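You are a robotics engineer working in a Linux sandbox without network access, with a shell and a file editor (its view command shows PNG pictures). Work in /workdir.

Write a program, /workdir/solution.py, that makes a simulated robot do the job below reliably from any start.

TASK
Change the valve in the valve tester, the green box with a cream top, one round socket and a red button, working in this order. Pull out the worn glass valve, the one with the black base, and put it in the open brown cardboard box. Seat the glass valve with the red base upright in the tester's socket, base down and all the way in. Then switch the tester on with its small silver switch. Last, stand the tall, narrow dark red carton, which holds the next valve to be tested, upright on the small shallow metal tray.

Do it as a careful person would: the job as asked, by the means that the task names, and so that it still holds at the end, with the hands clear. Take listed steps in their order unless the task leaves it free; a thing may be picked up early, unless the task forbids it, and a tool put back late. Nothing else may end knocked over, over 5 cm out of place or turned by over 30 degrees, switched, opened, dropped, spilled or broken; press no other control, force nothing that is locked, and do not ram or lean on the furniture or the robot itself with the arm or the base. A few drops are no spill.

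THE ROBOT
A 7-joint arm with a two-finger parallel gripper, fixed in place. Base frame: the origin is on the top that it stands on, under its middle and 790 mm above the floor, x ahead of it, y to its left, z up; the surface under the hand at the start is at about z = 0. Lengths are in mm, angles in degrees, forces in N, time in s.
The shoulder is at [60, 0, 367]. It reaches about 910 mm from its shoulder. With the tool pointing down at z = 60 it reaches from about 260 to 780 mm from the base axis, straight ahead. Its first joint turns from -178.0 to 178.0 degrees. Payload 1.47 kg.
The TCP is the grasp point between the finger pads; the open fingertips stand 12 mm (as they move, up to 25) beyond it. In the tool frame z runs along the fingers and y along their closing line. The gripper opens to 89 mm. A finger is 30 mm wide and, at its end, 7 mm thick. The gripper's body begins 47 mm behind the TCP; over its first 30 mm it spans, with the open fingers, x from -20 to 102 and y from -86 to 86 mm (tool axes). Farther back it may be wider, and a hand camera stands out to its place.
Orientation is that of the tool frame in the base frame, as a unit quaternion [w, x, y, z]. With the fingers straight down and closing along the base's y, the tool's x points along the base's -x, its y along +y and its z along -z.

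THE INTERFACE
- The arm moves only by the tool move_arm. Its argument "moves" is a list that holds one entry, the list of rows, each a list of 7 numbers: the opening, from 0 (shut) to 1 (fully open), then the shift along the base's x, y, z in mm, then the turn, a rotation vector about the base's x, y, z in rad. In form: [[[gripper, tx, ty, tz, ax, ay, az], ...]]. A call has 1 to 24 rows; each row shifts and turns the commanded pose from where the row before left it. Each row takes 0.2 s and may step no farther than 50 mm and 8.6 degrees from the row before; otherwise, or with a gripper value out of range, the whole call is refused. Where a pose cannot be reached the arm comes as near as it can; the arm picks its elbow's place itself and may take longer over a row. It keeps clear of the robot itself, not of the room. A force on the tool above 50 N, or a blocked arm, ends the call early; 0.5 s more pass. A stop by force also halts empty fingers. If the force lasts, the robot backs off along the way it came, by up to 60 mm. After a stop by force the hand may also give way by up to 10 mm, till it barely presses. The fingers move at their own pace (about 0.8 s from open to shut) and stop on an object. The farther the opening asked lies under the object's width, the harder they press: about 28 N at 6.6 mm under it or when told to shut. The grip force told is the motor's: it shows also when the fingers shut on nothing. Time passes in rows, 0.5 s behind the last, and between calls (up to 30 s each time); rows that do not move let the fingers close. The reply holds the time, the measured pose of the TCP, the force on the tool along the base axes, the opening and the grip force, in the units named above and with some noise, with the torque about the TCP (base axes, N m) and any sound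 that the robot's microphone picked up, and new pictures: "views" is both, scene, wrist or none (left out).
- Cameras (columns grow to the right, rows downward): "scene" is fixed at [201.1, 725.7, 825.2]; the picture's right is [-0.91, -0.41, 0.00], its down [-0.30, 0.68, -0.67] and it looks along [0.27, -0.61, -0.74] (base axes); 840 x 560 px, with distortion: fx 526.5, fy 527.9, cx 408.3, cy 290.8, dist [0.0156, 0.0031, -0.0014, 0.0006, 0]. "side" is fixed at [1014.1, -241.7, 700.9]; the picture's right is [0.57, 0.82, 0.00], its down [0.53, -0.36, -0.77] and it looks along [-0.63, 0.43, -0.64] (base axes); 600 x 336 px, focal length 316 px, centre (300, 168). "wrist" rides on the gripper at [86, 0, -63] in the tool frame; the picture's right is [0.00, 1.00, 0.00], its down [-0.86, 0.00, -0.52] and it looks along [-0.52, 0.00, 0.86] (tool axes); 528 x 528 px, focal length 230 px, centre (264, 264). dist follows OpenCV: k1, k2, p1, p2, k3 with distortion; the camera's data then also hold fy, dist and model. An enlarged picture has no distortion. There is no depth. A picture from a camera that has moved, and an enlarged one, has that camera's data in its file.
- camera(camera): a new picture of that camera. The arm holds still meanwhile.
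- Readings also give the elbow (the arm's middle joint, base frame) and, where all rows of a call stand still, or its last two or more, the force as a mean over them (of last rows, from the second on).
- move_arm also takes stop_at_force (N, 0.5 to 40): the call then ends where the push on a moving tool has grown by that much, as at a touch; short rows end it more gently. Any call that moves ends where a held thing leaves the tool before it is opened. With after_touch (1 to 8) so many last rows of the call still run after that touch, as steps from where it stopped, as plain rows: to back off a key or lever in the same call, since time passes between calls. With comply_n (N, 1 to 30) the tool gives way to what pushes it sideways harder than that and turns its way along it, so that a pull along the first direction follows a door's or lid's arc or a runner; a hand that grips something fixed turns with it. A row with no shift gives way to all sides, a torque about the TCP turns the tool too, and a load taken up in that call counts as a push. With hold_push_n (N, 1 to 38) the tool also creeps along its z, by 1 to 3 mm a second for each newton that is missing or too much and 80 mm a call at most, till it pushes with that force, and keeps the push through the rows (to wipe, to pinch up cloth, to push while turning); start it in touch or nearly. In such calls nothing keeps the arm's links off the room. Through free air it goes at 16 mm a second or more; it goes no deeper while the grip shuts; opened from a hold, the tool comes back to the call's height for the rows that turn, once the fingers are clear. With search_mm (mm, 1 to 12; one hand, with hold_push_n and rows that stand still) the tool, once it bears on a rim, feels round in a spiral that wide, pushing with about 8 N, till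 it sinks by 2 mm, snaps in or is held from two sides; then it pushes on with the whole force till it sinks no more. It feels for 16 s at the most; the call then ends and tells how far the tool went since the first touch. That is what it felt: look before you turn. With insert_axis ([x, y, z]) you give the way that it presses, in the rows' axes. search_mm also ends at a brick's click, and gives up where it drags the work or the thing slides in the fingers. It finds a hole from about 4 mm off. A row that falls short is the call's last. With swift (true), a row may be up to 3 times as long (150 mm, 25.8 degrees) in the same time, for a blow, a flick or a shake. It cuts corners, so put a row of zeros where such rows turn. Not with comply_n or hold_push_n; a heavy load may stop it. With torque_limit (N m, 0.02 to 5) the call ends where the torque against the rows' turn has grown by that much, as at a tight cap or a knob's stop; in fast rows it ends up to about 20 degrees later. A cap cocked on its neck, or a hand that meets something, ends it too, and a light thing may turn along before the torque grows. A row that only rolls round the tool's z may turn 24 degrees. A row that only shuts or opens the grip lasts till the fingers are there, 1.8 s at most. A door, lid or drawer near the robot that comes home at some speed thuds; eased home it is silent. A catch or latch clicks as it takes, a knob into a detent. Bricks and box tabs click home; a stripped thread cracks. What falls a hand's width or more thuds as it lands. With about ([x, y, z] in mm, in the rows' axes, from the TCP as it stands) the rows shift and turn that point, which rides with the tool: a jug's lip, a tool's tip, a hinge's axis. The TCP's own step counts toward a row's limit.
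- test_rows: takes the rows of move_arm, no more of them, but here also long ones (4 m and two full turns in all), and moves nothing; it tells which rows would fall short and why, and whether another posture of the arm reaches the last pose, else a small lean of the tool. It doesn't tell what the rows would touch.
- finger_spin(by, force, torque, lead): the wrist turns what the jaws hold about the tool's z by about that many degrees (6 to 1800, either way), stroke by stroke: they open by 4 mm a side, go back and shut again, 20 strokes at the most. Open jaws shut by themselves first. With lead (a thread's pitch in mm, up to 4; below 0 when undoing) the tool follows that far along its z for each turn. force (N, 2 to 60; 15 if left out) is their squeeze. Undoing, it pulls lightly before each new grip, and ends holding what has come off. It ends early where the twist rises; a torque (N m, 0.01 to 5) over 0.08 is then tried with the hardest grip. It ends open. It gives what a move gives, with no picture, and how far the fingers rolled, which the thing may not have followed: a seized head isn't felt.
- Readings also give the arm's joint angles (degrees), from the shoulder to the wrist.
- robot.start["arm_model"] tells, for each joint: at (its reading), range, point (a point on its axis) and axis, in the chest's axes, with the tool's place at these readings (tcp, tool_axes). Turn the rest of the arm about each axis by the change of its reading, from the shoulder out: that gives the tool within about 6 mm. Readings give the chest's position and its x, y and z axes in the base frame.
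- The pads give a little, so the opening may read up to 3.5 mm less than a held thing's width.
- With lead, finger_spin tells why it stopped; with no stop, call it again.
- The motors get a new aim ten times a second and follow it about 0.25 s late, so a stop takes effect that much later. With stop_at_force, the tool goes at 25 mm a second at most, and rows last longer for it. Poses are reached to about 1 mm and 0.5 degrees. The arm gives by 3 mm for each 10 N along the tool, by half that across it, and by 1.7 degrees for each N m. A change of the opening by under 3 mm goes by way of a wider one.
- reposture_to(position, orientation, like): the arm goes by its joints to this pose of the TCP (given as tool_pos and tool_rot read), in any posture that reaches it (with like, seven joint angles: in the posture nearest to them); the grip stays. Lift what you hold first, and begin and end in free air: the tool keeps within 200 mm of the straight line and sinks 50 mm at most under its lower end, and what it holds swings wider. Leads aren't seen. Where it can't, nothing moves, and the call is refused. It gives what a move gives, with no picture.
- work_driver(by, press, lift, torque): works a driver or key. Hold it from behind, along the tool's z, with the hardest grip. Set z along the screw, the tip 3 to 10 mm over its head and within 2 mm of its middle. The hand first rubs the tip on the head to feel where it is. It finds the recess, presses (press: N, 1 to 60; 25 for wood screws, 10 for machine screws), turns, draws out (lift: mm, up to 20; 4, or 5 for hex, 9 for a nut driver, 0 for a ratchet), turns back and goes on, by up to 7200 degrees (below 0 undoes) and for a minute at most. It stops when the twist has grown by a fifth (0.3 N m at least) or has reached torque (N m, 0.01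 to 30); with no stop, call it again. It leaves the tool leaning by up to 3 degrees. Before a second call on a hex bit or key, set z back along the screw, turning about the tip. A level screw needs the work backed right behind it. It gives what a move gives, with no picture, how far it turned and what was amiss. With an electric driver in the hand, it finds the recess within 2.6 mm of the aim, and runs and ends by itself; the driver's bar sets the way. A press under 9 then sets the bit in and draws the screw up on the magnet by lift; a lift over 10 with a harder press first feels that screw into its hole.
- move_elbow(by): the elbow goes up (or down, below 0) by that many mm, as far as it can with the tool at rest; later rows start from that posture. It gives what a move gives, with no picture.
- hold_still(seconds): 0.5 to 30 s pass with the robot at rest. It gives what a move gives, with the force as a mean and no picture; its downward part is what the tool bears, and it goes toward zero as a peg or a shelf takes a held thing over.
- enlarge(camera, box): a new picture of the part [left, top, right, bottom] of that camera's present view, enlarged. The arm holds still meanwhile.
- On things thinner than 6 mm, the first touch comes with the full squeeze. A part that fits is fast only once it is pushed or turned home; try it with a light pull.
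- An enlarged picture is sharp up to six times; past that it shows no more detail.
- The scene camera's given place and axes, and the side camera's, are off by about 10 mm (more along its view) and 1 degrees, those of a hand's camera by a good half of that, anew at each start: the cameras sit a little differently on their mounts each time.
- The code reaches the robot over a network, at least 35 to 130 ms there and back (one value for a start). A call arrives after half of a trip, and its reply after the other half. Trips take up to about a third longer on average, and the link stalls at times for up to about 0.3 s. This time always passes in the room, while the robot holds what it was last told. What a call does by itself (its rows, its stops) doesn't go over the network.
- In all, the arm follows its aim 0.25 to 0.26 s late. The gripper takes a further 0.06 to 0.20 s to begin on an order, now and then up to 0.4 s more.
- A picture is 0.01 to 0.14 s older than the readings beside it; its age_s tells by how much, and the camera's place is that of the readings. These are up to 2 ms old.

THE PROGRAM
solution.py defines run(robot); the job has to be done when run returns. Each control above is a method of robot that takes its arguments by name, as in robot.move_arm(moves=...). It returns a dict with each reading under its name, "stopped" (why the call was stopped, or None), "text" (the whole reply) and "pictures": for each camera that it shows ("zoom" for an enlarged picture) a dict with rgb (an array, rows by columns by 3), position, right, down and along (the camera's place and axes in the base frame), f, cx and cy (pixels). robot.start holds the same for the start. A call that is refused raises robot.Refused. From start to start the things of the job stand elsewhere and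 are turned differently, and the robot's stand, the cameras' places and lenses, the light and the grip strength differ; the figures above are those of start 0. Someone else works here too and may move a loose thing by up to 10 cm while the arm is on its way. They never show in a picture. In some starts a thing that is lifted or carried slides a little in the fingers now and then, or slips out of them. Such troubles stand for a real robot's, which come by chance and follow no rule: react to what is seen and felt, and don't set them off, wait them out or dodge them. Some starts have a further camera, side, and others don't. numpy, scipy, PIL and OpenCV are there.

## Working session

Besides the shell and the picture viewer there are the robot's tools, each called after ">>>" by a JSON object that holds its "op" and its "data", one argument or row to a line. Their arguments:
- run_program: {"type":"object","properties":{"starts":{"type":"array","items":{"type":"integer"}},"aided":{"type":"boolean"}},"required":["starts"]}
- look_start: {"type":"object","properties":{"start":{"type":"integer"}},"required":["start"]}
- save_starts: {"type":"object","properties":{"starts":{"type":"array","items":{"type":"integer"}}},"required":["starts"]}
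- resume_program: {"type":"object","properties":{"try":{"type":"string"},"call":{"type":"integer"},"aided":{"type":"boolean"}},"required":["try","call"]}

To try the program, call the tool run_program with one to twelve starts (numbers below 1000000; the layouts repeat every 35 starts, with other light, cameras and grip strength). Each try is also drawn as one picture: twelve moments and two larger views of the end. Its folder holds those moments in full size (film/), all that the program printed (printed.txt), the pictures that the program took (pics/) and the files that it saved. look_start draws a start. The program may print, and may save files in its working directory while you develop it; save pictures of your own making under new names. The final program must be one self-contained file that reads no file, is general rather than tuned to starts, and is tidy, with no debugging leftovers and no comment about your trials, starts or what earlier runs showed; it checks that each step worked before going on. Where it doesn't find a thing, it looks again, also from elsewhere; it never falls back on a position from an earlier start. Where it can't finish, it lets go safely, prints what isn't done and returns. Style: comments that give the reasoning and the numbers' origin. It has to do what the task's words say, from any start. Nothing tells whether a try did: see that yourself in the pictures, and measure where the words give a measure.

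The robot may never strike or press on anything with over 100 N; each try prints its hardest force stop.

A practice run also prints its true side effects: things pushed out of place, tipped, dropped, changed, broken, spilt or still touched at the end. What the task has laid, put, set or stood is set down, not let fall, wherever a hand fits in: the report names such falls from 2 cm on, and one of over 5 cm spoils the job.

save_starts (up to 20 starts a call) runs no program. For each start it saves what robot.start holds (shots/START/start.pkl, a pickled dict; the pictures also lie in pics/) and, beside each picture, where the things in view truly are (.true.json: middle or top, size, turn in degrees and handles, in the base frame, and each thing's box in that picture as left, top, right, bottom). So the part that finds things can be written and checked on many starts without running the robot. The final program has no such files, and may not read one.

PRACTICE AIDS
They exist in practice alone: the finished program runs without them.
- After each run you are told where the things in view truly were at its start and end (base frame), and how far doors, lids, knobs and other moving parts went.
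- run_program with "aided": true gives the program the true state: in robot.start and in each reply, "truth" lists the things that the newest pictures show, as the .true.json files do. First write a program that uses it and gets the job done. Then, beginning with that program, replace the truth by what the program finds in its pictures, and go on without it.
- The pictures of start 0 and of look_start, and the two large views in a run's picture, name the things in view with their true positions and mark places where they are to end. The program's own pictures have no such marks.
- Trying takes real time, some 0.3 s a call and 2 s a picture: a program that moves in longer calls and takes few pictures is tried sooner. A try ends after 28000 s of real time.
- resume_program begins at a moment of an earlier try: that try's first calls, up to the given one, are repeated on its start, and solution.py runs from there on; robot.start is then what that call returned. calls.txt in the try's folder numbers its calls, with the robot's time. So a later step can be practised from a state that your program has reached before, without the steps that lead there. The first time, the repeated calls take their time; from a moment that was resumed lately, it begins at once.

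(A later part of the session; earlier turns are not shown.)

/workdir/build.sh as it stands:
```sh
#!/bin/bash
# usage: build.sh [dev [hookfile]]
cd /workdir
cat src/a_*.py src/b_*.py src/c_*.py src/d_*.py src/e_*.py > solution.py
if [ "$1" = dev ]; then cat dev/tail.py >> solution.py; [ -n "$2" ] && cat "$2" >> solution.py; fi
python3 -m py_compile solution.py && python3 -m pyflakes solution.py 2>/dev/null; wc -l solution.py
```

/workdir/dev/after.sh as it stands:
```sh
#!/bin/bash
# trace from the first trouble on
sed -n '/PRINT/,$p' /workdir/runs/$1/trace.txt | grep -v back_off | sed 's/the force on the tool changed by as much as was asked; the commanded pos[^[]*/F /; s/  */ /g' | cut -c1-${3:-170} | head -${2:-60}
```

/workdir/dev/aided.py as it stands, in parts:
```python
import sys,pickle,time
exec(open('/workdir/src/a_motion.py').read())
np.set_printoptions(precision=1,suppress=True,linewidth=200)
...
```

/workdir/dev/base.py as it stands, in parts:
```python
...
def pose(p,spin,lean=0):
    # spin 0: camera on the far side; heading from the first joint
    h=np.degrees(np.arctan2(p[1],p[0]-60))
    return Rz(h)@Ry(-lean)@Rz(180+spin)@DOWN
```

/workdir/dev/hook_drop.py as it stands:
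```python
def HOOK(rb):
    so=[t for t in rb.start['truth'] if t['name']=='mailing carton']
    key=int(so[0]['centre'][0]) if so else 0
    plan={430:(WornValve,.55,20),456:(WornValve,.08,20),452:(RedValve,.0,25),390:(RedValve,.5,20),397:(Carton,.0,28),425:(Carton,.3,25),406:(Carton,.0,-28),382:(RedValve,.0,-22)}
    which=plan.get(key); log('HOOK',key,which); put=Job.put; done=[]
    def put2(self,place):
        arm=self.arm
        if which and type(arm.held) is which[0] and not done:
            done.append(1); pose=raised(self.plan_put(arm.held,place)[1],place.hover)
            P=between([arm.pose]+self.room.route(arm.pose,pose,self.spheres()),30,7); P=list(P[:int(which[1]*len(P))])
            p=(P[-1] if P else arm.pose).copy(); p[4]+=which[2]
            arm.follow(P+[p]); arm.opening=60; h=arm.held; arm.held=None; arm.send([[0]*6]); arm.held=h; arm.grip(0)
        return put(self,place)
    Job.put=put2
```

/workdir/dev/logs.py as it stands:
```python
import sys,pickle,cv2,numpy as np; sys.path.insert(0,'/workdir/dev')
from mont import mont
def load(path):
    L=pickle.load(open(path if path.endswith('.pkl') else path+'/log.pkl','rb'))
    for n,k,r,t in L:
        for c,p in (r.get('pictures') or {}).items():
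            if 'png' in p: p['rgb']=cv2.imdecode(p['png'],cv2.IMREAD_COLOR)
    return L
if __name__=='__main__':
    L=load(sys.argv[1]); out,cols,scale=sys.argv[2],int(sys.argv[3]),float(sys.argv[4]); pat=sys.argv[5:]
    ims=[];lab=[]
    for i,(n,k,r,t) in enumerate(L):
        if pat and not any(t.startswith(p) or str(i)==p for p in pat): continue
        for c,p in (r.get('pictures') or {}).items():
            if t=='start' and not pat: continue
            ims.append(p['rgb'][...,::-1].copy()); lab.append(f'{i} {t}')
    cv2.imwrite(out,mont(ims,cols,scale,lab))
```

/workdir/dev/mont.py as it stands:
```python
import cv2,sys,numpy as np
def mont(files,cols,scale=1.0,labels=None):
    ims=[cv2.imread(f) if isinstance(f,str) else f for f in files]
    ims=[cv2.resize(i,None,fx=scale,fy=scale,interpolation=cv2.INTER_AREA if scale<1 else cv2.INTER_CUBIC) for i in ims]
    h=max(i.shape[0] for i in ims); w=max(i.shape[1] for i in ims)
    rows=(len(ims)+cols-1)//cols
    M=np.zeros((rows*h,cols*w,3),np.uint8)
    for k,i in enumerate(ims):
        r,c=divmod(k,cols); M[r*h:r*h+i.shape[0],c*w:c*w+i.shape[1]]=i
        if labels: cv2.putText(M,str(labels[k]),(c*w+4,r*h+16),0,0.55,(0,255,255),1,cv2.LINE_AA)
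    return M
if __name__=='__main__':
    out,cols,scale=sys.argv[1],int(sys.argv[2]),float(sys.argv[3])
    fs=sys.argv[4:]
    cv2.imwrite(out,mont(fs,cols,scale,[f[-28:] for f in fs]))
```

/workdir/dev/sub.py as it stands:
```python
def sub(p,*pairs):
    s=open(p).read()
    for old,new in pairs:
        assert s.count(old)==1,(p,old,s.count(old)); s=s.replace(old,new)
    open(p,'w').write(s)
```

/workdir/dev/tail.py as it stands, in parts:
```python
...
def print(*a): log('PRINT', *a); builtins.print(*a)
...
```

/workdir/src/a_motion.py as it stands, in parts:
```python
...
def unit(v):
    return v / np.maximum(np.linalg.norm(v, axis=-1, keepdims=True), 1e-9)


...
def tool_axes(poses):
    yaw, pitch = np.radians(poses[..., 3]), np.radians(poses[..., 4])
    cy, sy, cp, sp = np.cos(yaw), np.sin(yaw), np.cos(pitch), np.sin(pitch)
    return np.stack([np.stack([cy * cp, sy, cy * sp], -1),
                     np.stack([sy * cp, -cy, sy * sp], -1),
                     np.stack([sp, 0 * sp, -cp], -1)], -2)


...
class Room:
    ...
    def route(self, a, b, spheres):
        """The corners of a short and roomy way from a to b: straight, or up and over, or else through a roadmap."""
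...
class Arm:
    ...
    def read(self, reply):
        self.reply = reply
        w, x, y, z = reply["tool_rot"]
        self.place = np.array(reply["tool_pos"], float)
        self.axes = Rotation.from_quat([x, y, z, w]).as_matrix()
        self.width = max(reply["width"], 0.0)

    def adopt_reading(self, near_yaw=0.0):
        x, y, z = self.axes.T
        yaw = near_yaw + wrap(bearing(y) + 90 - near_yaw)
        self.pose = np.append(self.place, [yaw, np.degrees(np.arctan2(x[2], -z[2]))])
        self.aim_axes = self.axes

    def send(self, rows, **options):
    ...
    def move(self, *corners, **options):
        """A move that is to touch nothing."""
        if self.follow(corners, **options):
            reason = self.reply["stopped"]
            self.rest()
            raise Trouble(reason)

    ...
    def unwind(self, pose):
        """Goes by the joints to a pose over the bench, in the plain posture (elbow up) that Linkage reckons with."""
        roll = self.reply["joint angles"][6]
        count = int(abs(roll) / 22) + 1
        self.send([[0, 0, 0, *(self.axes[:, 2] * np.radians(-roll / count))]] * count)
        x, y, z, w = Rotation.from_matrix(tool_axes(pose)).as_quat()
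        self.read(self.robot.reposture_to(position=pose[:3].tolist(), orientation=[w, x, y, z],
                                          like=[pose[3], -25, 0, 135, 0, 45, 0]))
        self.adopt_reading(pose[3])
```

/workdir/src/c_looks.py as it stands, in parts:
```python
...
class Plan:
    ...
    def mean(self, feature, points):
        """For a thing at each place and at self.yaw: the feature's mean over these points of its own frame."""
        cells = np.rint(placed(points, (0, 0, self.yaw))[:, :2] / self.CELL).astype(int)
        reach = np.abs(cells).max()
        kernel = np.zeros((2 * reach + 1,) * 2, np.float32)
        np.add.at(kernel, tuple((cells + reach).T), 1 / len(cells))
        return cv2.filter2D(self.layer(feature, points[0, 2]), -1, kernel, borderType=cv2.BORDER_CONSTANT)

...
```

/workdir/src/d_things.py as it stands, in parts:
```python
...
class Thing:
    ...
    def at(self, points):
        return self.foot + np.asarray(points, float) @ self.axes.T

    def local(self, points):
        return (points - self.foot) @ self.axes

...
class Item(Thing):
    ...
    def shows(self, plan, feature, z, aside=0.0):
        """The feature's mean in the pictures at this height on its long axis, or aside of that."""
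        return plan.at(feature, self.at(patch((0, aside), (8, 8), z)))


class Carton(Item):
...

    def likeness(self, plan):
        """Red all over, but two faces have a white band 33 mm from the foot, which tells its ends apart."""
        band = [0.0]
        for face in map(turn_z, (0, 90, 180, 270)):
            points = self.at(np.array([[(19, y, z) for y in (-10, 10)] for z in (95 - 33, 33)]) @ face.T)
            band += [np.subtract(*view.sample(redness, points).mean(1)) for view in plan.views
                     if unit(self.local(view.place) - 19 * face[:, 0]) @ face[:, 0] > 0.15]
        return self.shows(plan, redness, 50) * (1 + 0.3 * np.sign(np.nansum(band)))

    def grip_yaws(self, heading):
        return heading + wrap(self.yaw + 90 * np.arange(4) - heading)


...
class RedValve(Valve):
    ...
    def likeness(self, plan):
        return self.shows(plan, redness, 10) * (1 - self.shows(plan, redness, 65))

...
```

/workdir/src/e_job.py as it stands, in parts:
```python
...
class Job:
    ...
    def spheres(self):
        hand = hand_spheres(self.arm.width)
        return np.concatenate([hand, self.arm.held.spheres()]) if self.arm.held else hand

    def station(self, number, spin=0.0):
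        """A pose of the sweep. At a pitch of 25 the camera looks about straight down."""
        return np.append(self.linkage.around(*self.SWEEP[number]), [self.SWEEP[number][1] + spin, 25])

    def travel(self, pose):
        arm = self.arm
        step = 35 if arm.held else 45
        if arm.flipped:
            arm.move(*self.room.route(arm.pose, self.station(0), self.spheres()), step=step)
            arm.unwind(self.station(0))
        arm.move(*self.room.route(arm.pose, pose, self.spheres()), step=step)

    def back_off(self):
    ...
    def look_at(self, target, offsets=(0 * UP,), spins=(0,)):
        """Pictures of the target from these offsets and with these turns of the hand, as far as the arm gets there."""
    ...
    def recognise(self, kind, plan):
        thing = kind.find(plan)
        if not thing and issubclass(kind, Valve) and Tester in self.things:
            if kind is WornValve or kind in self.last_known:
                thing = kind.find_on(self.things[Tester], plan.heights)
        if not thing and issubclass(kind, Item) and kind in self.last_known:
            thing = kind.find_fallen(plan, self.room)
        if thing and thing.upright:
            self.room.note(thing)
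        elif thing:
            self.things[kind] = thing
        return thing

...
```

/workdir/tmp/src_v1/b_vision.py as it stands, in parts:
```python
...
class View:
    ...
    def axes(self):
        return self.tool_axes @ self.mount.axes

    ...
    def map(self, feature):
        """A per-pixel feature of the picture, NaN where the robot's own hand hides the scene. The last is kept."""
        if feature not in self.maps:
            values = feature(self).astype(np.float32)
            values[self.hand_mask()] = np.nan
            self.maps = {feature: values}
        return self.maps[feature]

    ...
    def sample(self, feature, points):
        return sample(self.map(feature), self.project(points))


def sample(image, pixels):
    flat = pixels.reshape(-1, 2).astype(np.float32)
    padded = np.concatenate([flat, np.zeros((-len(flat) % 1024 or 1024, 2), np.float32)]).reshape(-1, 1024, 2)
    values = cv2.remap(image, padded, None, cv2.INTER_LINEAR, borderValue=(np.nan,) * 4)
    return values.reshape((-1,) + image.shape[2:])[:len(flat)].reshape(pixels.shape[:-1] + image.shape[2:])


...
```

```bash
cd /workdir; dev/after.sh 017_start11 50; dev/after.sh 017_start5 70 | tail -32
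```

```text
PRINT Trying again: the dark red carton slipped out of the fingers
 fit 0.48 Carton[599.7 83.3 19. ] y0 t90 err[-1.7 0.4 -6. ] tt90
 fit 0.49 Carton[599.7 83.3 19. ] y0 t90 err[-1.7 0.4 -6. ] tt90
 fit 0.48 Carton[599.6 83.3 19. ] y0 t90 err[-1.7 0.5 -6. ] tt90
 fit 0.49 Carton[576.9 175.6 19. ] y0 t90 err[-1.7 0.4 -6. ] tt90
 fit 0.47 Carton[576.9 175.6 19. ] y0 t90 err[-1.7 0.5 -6. ] tt90
 fit 0.47 Carton[576.9 175.5 19. ] y0 t90 err[-1.7 0.4 -6. ] tt90
[124-123 t250 c2.8] recognise(Carton, Plan) -> Carton[576.9 175.6 19. ] y0 t90 err[-1.7 0.4 -6. ] tt90 
[124-123 t250 c0.3] plan_take(Carton[576.9 175.6 19. ] y0 t90, Tray[665.7 130.2 0. ] y127 t0) -> (63.87, [593.7 107.6 42.2 103.9 48. ]) 
 fit 0.49 Carton[573.6 173.2 19. ] y0 t90 err[-6. -2.2 -6. ] tt90
[128-128 t275 c0.2] confirm(Carton) -> [-3.2 -2.3 0. ] 
[124-137 t288 c3.5] take(Carton, [593.7 107.6 42.2 103.9 48. ]) -> None 
 fit 0.50 Tray[666.4 129.5 0. ] y127 t0 err[-0.6 -0.5 0. ] tt0
[139-139 t292 c0.1] confirm(Tray) -> ! 
[138-139 t292 c0.1] put(Tray[665.7 130.2 0. ] y127 t0) -> ! 
PRINT Trying again: the metal tray is no longer where it was
 fit 0.95 Tray[666.3 129.5 0. ] y127 t0 err[-0.7 -0.5 0. ] tt0
[151-150 t311 c5.0] recognise(Tray, Plan) -> Tray[666.3 129.5 0. ] y127 t0 err[-0.7 -0.5 0. ] tt0 
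 fit 0.50 Tray[666.5 129.5 0. ] y127 t0 err[-0.5 -0.5 0. ] tt0
[152-152 t328 c0.1] confirm(Tray) -> [0. 0. 0.] 
 grip first 0.88 best 0.88 Carton[662.1 134.7 92.1] y113 t6 err[-0.9 0.8 0.3] tt180
[153-153 t329 c2.3] check_grip() -> None Carton[662.1 134.7 92.1] y113 t6 err[-0.9 0.8 0.3] tt180
 STOP 156 stopped in row 3: F [670.2, 151.0, 78.0] [-0.1, 0.2, -0.5] 38.1
[155-157 t340 c0.0] lower([669.5 150.3 76.9 82.1 -36.5], Tray[666.3 129.5 0. ] y127 t0) -> True [0.7 0.8 1.1] gap 16
 fit 0.52 Carton[669.7 133. 2.4] y84 t1 err[ 0.6 0.2 -0.1] tt180
[160-160 t344 c0.1] confirm(Carton) -> [2.3 3.7 0. ] 
[151-160 t344 c2.8] put(Tray[666.3 129.5 0. ] y127 t0) -> None 
PRINT All steps are done.
real 935 clock 346
[104-105 t243 c0.1] confirm(RedValve) -> [0.7 0.3 0. ] 
[93-105 t243 c4.4] put(Tester[735.4 -14.3 0. ] y-135 t0) -> None 
 fit 0.97 Tester[735.7 -13.6 0. ] y-135 t0 err[0.1 0.5 1. ] ttNone
[108-108 t252 c0.1] confirm(Tester) -> [0.6 0. 0. ] 
 display 1.36
[106-119 t272 c1.7] switch_on(0) -> True 
[120-119 t272 c0.5] plan_take(Carton[589.1 17.7 0. ] y10 t0, Tray[689.4 161.3 0. ] y138 t0) -> (17.79, [589.1 17.7 67. 99.7 20. ]) 
 fit 0.71 Carton[588.9 18.6 0. ] y9 t0 err[-0.1 0.6 -0.5] tt0
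[121-121 t277 c0.1] confirm(Carton) -> [-0.2 0.9 0. ] 
 fit 0.28 Carton[589. 18. 0.] y8 t0 err[ 0. 0. -0.5] tt0
[126-126 t284 c0.1] confirm(Carton) -> ! 
[120-126 t284 c0.2] take(Carton, [589.1 17.7 67. 99.7 20. ]) -> ! 
PRINT Trying again: the dark red carton is no longer where it was
 fit 0.74 Carton[589.2 17.9 0. ] y9 t0 err[ 0.2 -0.1 -0.5] tt0
[139-138 t304 c1.5] recognise(Carton, Plan) -> Carton[589.2 17.9 0. ] y9 t0 err[ 0.2 -0.1 -0.5] tt0 
[139-138 t304 c0.7] plan_take(Carton[589.2 17.9 0. ] y9 t0, Tray[689.4 161.3 0. ] y138 t0) -> (20.61, [589.2 17.9 67. -80.8 0. ]) 
 fit 0.69 Carton[589.2 17.6 0. ] y9 t0 err[ 0.2 -0.4 -0.5] tt0
[140-140 t316 c0.1] confirm(Carton) -> [-0. -0.3 0. ] 
 fit 0.92 Carton[589. 17.9 0. ] y9 t0 err[-0. -0.1 -0.5] tt0
[147-147 t325 c0.1] confirm(Carton) -> [-0.2 0.3 0. ] 
[139-151 t330 c0.3] take(Carton, [589.2 17.9 67. -80.8 0. ]) -> None 
 fit 0.93 Tray[690.6 160.7 0. ] y138 t0 err[-0.4 -0.3 0. ] tt0
[153-153 t335 c0.1] confirm(Tray) -> [ 1.2 -0.6 0. ] 
 grip first 0.72 best 0.78 Carton[688.4 160.1 91.7] y134 t0 err[-0.8 -0.8 -0.8] tt1
[154-154 t336 c1.8] check_grip() -> None Carton[689. 160.8 92.7] y134 t0 err[0. 0.1 0.2] tt1
 STOP 160 stopped in row 3: F [690.5, 160.7, 69.3] [-0.2, 0.3, 0.6] 37.8
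[156-161 t348 c0.0] lower([690.7 160.8 69.2 44.3 -0.3], Tray[690.6 160.7 0. ] y138 t0) -> True [-0.2 -0.1 0.2] gap 29
 fit 0.58 Carton[690.5 160.5 2. ] y135 t0 err[ 0.5 -0.5 -0.5] tt0
[164-164 t352 c0.1] confirm(Carton) -> [-0.1 -0.2 0. ] 
[152-164 t352 c2.2] put(Tray[689.4 161.3 0. ] y138 t0) -> None 
PRINT All steps are done.
real 948 clock 354
```

View /workdir/runs/017_start11/film.png

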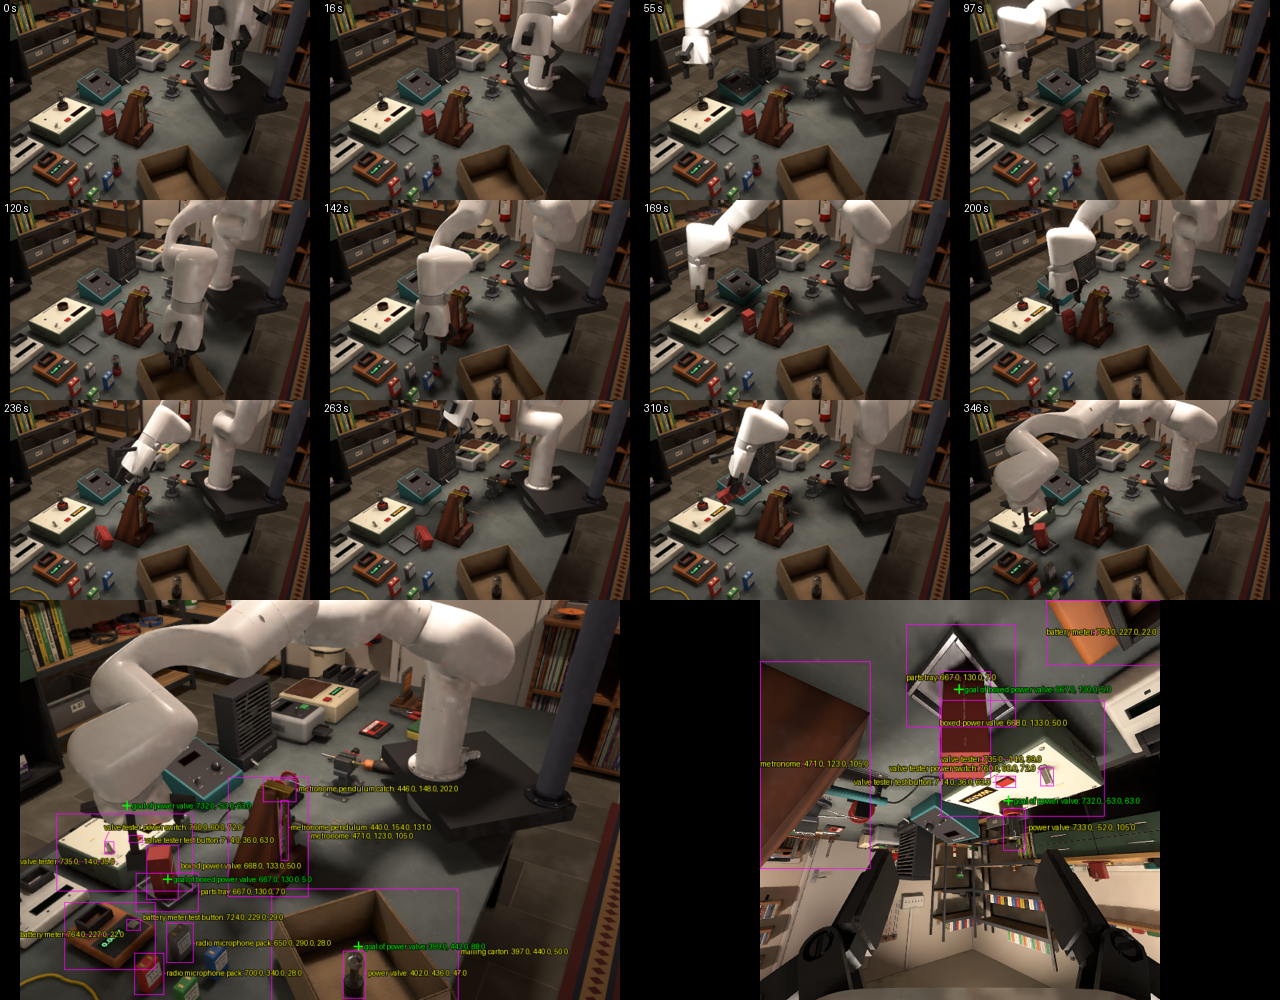

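```bash
cd /workdir; python3 dev/logs.py runs/017_start11 tmp/m.png 3 0.8 look_at confirm_Carton >/dev/null; python3 - <<'E'
import sys; sys.path.insert(0,'/workdir/dev')
from logs import *
L=load('/workdir/runs/017_start11')
ims=[];lab=[]
for i in list(range(112,130))+[153]:
    for c,p in (L[i][2].get('pictures') or {}).items():
        ims.append(p['rgb'][...,::-1].copy()); lab.append(str(i))
cv2.imwrite('/workdir/tmp/m.png',mont(ims,4,0.8,lab))
E
cp solution.py tmp/sol_keep.py; cat > solution.py <<'E'
import numpy as np
from scipy.spatial.transform import Rotation
def quat(yaw,pitch):
    cy,sy,cp,sp=np.cos(np.radians(yaw)),np.sin(np.radians(yaw)),np.cos(np.radians(pitch)),np.sin(np.radians(pitch))
    x,y,z,w=Rotation.from_matrix([[cy*cp,sy,cy*sp],[sy*cp,-cy,sy*sp],[sp,0,-cp]]).as_quat(); return [w,x,y,z]
def run(robot):
    r=robot.start; print(r['joint angles'],r['tool_pos'],r['elbow'])
    def tr(pos,yaw,like):
        try:
            r=robot.reposture_to(position=pos,orientation=quat(yaw,25),like=like); print('ok',pos,r['joint angles'],r['tool_pos'],r['clock']); return True
        except robot.Refused as e: print('refused',pos,e)
    r=robot.move_elbow(by=300); print('elbow',r['joint angles'],r['tool_pos'],r['elbow'],r['clock'],r['text'][-200:])
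    if tr([438,-40,350],-6,[-6,-25,0,135,0,45,0]): return
    r=robot.move_arm(moves=[[[0,25,35,0,0,0,0.07]]*5]); print(r['joint angles'],r['tool_pos'],r['elbow'])
    tr(r['tool_pos'],14,[14,0,0,120,0,35,0])
E
```

```text
(no output)
```

View /workdir/tmp/m.png

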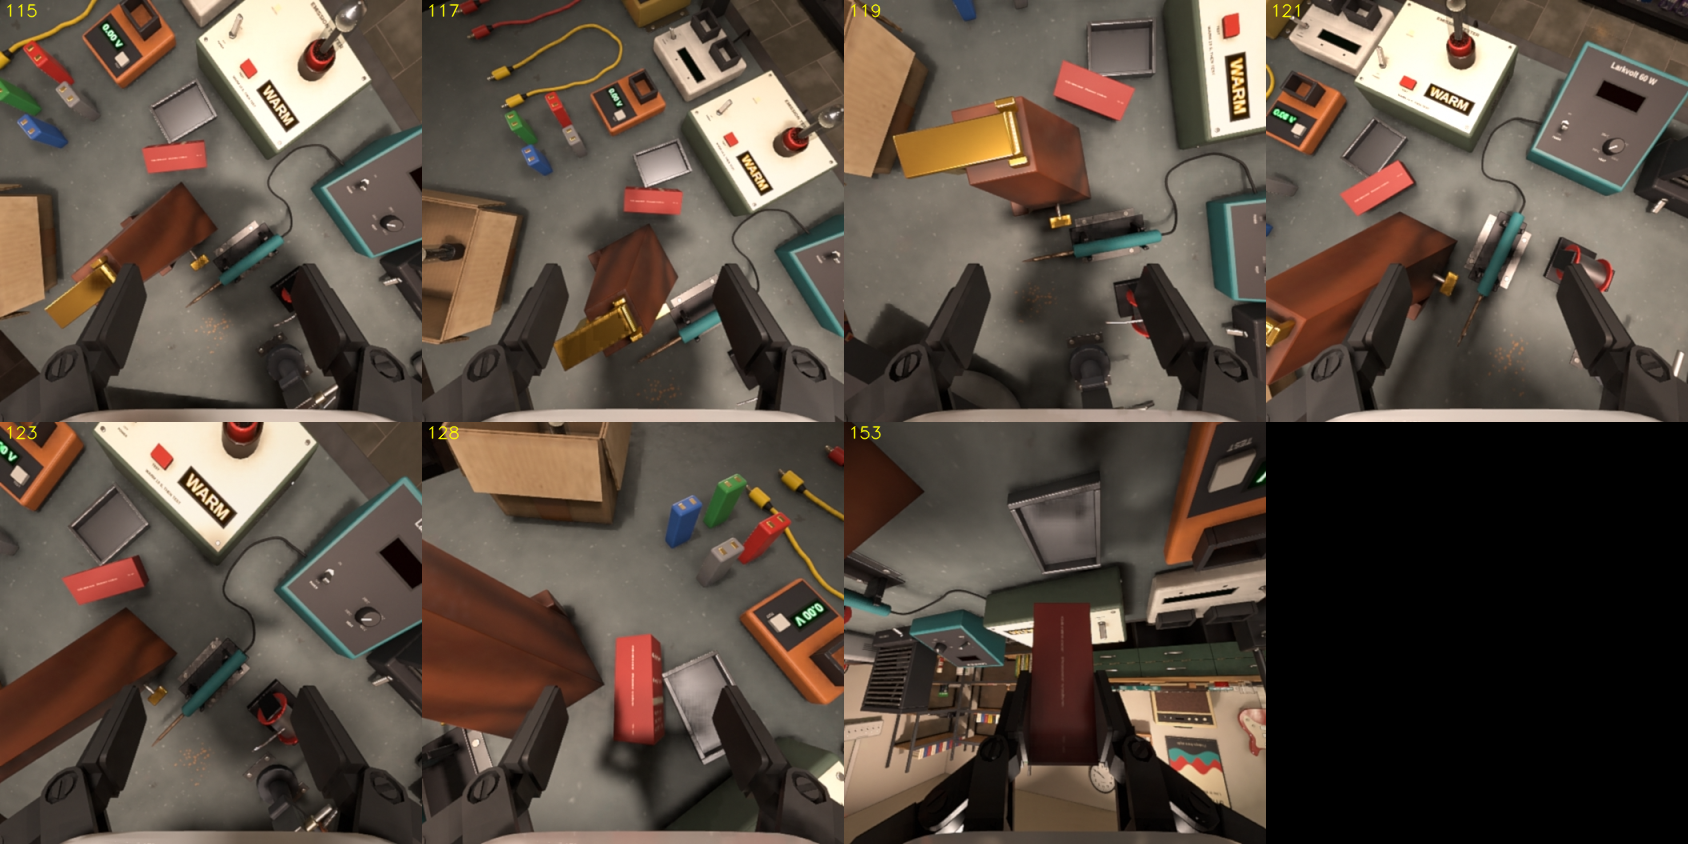

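>>> {"op": "resume_program", "data": {
  "try": "017_start46",
  "call": 131,
  "aided": true
}}

```text
start 46: the program ran to its end; ended at 272 s after 2 calls; force stops 0; side effects: valvebox tipped; valvebox was dropped, not set down; picture: runs/018_start46/film.png
truly, at the start (base frame, mm): power valve middle [732.0, -53.0, 105.0], turned -45.0 degrees; mailing carton middle [397.0, 440.0, 50.0], turned -83.0 degrees; power valve middle [565.0, 297.0, 41.0], turned -151.0 degrees; valve tester socket top [732.0, -53.0, 63.0], turned -135.0 degrees; valve tester power switch middle [753.0, 68.0, 72.0], turned to -0.0 degrees (shut 0.0, open 50.0); boxed power valve middle [559.0, 75.0, 48.0], turned -60.0 degrees; parts tray middle [667.0, 130.0, 7.0], turned -53.0 degrees; metronome pendulum catch middle [446.0, 148.0, 202.0], turned to -0.0 degrees (shut 0.0, open 70.0); metronome pendulum middle [440.0, 154.0, 131.0], turned to 0.0 degrees (shut -28.0, open 28.0); metronome middle [471.0, 123.0, 105.0], turned -135.0 degrees; metronome winding key middle [424.0, 71.0, 40.0], turned to -0.0 degrees (shut 0.0, open 360.0); soldering iron middle [412.0, 13.0, 43.0], turned -135.0 degrees
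truly, at the end (base frame, mm): power valve middle [401.0, 437.0, 47.0], turned 52.0 degrees; mailing carton middle [397.0, 440.0, 50.0], turned -83.0 degrees; power valve middle [734.0, -51.0, 105.0], turned 144.0 degrees; valve tester socket top [732.0, -53.0, 63.0], turned -135.0 degrees; valve tester power switch middle [760.0, 60.0, 72.0], turned to 49.7 degrees (shut 0.0, open 50.0); boxed power valve middle [590.0, 127.0, 25.0], turned 14.0 degrees; parts tray middle [667.0, 130.0, 7.0], turned -53.0 degrees; metronome pendulum catch middle [446.0, 148.0, 202.0], turned to -0.0 degrees (shut 0.0, open 70.0); metronome pendulum middle [440.0, 154.0, 131.0], turned to 0.0 degrees (shut -28.0, open 28.0); soldering iron middle [412.0, 13.0, 43.0], turned -135.0 degrees; metronome winding key middle [424.0, 71.0, 40.0], turned to -0.0 degrees (shut 0.0, open 360.0); metronome middle [471.0, 123.0, 105.0], turned -135.0 degrees; soldering station power switch middle [577.0, -155.0, 64.0], turned to -0.0 degrees (shut 0.0, open 50.0); solder wire dispenser middle [371.0, -102.0, 31.0], turned -135.0 degrees; soldering station heat knob middle [527.0, -209.0, 62.0], turned to 0.0 degrees (shut 0.0, open 270.0); jack plug with its wire hooked on middle [235.0, -128.0, 88.0], turned -135.0 degrees
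truly, parts that move: valve tester power switch turns from 0 (shut) to 50 (open) degrees: -0 at the start, -0 to 50 on the way, 49.7 at the end; metronome pendulum catch turns from 0 (shut) to 70 (open) degrees: -0 at the start, -0 to -0 on the way, -0 at the end; metronome pendulum turns from -28 (shut) to 28 (open) degrees: 0 at the start, 0 to 0 on the way, 0 at the end; metronome winding key turns from 0 (shut) to 360 (open) degrees: -0 at the start, -0 to -0 on the way, -0 at the end; soldering station power switch turns from 0 (shut) to 50 (open) degrees: -0 at the start, -0 to -0 on the way, -0 at the end; soldering station heat knob turns from 0 (shut) to 270 (open) degrees: 0 at the start, 0 to 0 on the way, 0 at the end; valve tester test button slides from 0 (shut) to 2 (open) mm: -0 at the start, -0 to -0 on the way, -0 at the end; battery meter test button slides from 0 (shut) to 2 (open) mm: -0 at the start, -0 to -0 on the way, -0 at the end
[132.3, 46.1, -142.2, 152.1, 41.5, 47.4, -30.7] [436.4, -40.0, 349.3] [-38.6, 155.6, 600.7]
elbow [153.5, 38.7, -160.3, 154.0, 20.9, 39.3, -15.4] [436.7, -39.9, 348.9] [-60.3, 79.8, 622.9] 266.9  20.9, 39.3, -15.4]
elbow: [-60.3, 79.8, 622.9]
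out of reach, approached as far as the arm can: row 1
chest position: [0.0, -0.1, 367.0]
chest axes: [[1.0, 0.0, 0.0], [0.0, 1.0, 0.0], [0.0, 0.0, 1.0]]
ok [438, -40, 350] [-23.9, -37.7, 17.2, 153.8, 18.0, 38.9, -13.4] [438.0, -40.3, 349.6] 271.6
```

```bash
cd /workdir; python3 - <<'E'
import sys; sys.path.insert(0,'dev')
from sub import sub
sub('src/a_motion.py',
('''        roll = self.reply["joint angles"][6]
        count = int(abs(roll) / 22) + 1
        self.send([[0, 0, 0, *(self.axes[:, 2] * np.radians(-roll / count))]] * count)
        x, y, z, w = Rotation.from_matrix(tool_axes(pose)).as_quat()
        self.read(self.robot.reposture_to(position=pose[:3].tolist(), orientation=[w, x, y, z],
                                          like=[pose[3], -25, 0, 135, 0, 45, 0]))
        self.adopt_reading(pose[3])''',
'''        # With the elbow up and the last joint at its middle, the way there is short.
        if self.flipped:
            self.read(self.robot.move_elbow(by=300))
        roll = self.reply["joint angles"][6]
        count = int(abs(roll) / 22) + 1
        rows = np.tile([0, 0, 0, *self.axes[:, 2]], (count, 1)) * np.radians(roll / count)
        self.send(-rows)
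        x, y, z, w = Rotation.from_matrix(tool_axes(pose)).as_quat()
        try:
            self.read(self.robot.reposture_to(position=pose[:3].tolist(), orientation=[w, x, y, z],
                                              like=[pose[3], -25, 0, 135, 0, 45, 0]))
        except self.robot.Refused:
            self.send(rows)  # the present posture serves too, if with less room
        self.adopt_reading(pose[3])'''))
sub('src/e_job.py',
('''        step = 35 if arm.held else 45
        if arm.flipped:
            arm.move(*self.room.route(arm.pose, self.station(0), self.spheres()), step=step)
            arm.unwind(self.station(0))
        arm.move(*self.room.route(arm.pose, pose, self.spheres()), step=step)
''','''        if arm.flipped and not arm.held:
            arm.move(*self.room.route(arm.pose, self.station(0), self.spheres()))
            arm.unwind(self.station(0))
        arm.move(*self.room.route(arm.pose, pose, self.spheres()), step=35 if arm.held else 45)
'''),
('''                if thing:
                    # Dark clutter''','''                if kind is Carton and thing and not thing.upright:
                    flanks = [side * 130 * thing.axes[:, 1] for side in (-1, 1)]
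                    thing = self.things[kind] = thing.righted(views + self.look_at(thing.middle, flanks))
                if thing:
                    # Dark clutter'''))
sub('src/d_things.py',
('''    def likeness(self, plan):
        """Red all over, but two faces have a white band 33 mm from the foot, which tells its ends apart."""
        band = [0.0]
        for face in map(turn_z, (0, 90, 180, 270)):
            points = self.at(np.array([[(19, y, z) for y in (-10, 10)] for z in (95 - 33, 33)]) @ face.T)
            band += [np.subtract(*view.sample(redness, points).mean(1)) for view in plan.views
                     if unit(self.local(view.place) - 19 * face[:, 0]) @ face[:, 0] > 0.15]
        return self.shows(plan, redness, 50) * (1 + 0.3 * np.sign(np.nansum(band)))
''','''    def likeness(self, plan):
        return self.shows(plan, redness, 50)

    def righted(self, views):
        """The same carton with its ends told apart: two faces have a white band 33 mm from the foot."""
        band = []
        for face in map(turn_z, (0, 90, 180, 270)):
            points = self.at(np.array([[(19, y, z) for y in (-10, 10)] for z in (95 - 33, 33)]) @ face.T)
            band += [np.subtract(*view.sample(redness, points).mean(1)) for view in views
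                     if unit(self.local(view.place) - 19 * face[:, 0]) @ face[:, 0] > 0.15]
        return self if np.nansum(band) >= 0 else Carton(self.at([0, 0, 95]), self.axes * [1, -1, -1])
'''))
E
./build.sh; cat > tmp/band.py <<'E'
import sys; sys.path.insert(0,'/workdir/dev'); sys.path.insert(0,'/workdir')
from logs import *
L=load('/workdir/runs/017_start11')
im=L[128][2]['pictures']['wrist']['rgb']
a=cv2.resize(im[250:420,210:340],None,fx=5,fy=5,interpolation=cv2.INTER_CUBIC)
L=load('/workdir/runs/017_start5')
b=[cv2.resize(L[i][2]['pictures']['wrist']['rgb'],(850,850),interpolation=cv2.INTER_CUBIC) for i in (121,126)]
cv2.imwrite('/workdir/tmp/m.png',np.hstack([a]+b)[...,::-1])
E
python3 tmp/band.py
```

```text
1593 solution.py
```

View /workdir/tmp/m.png

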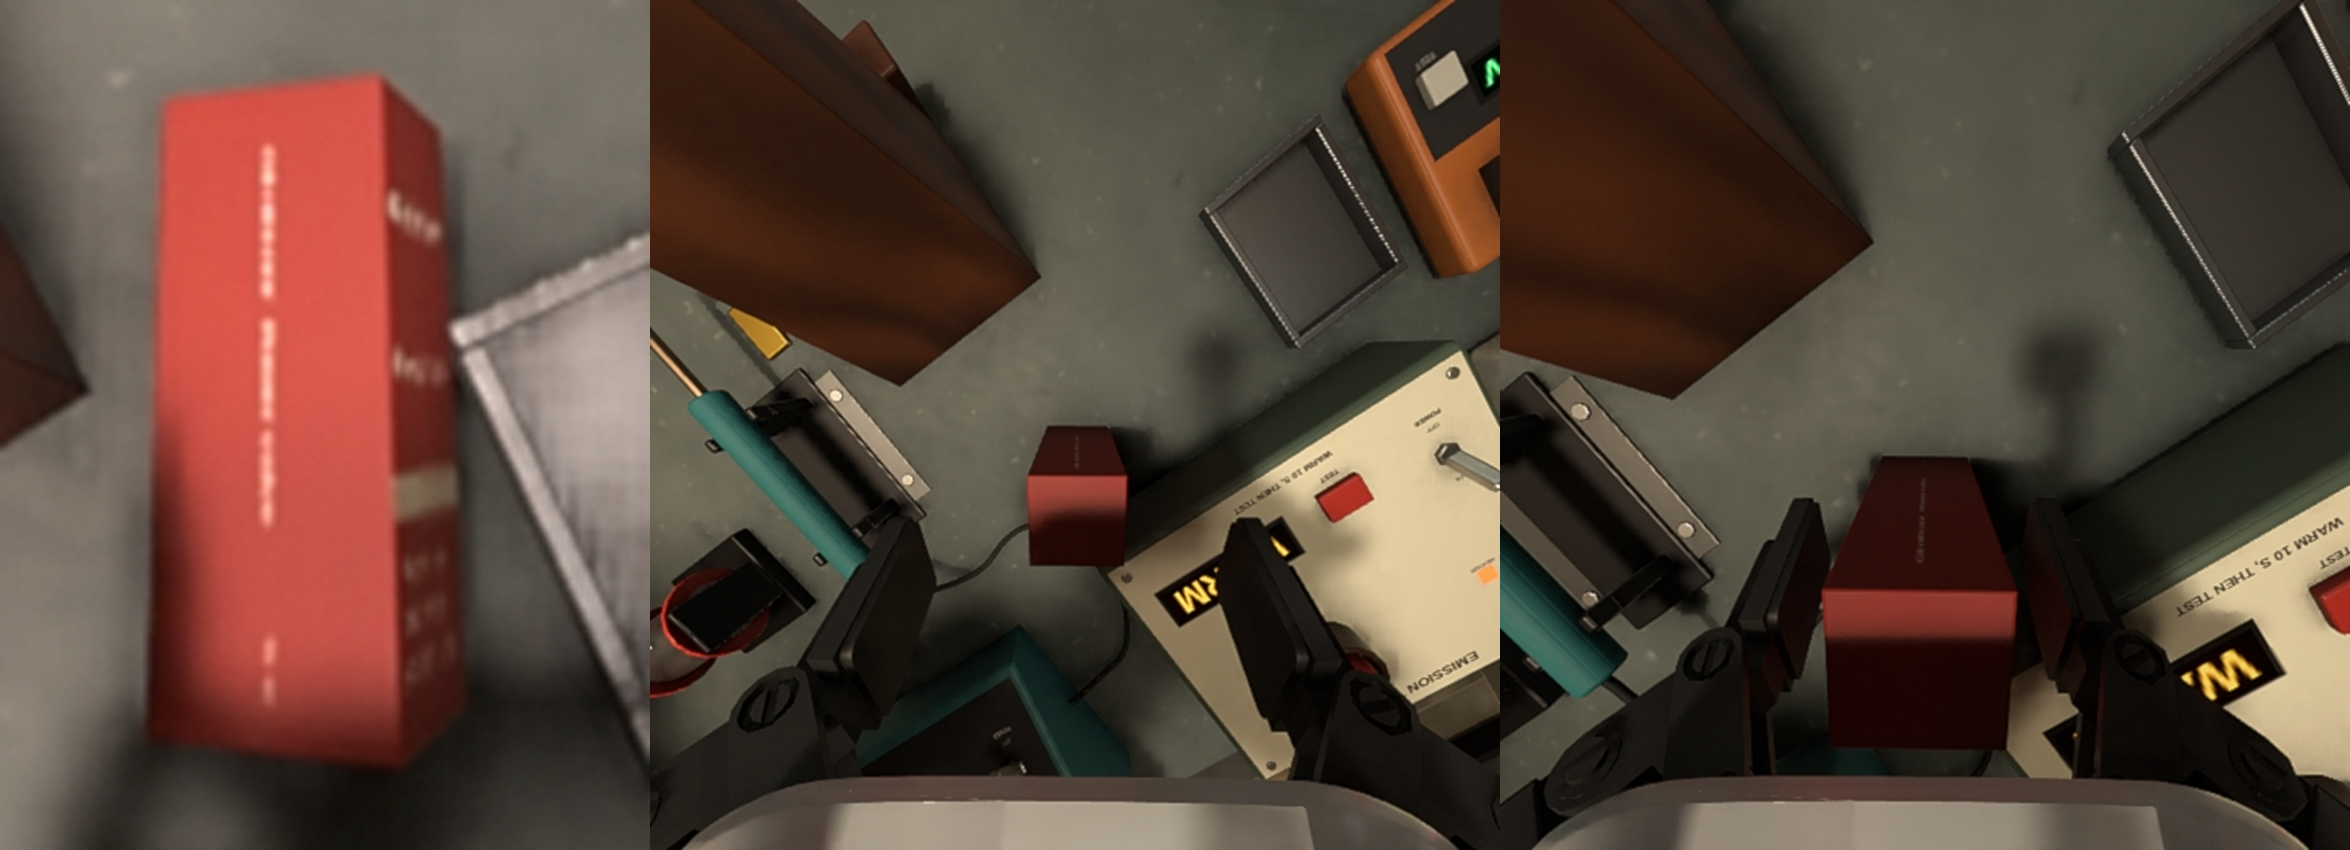

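```bash
cd /workdir; ./build.sh dev dev/hook_drop.py
```

```text
1677 solution.py
```

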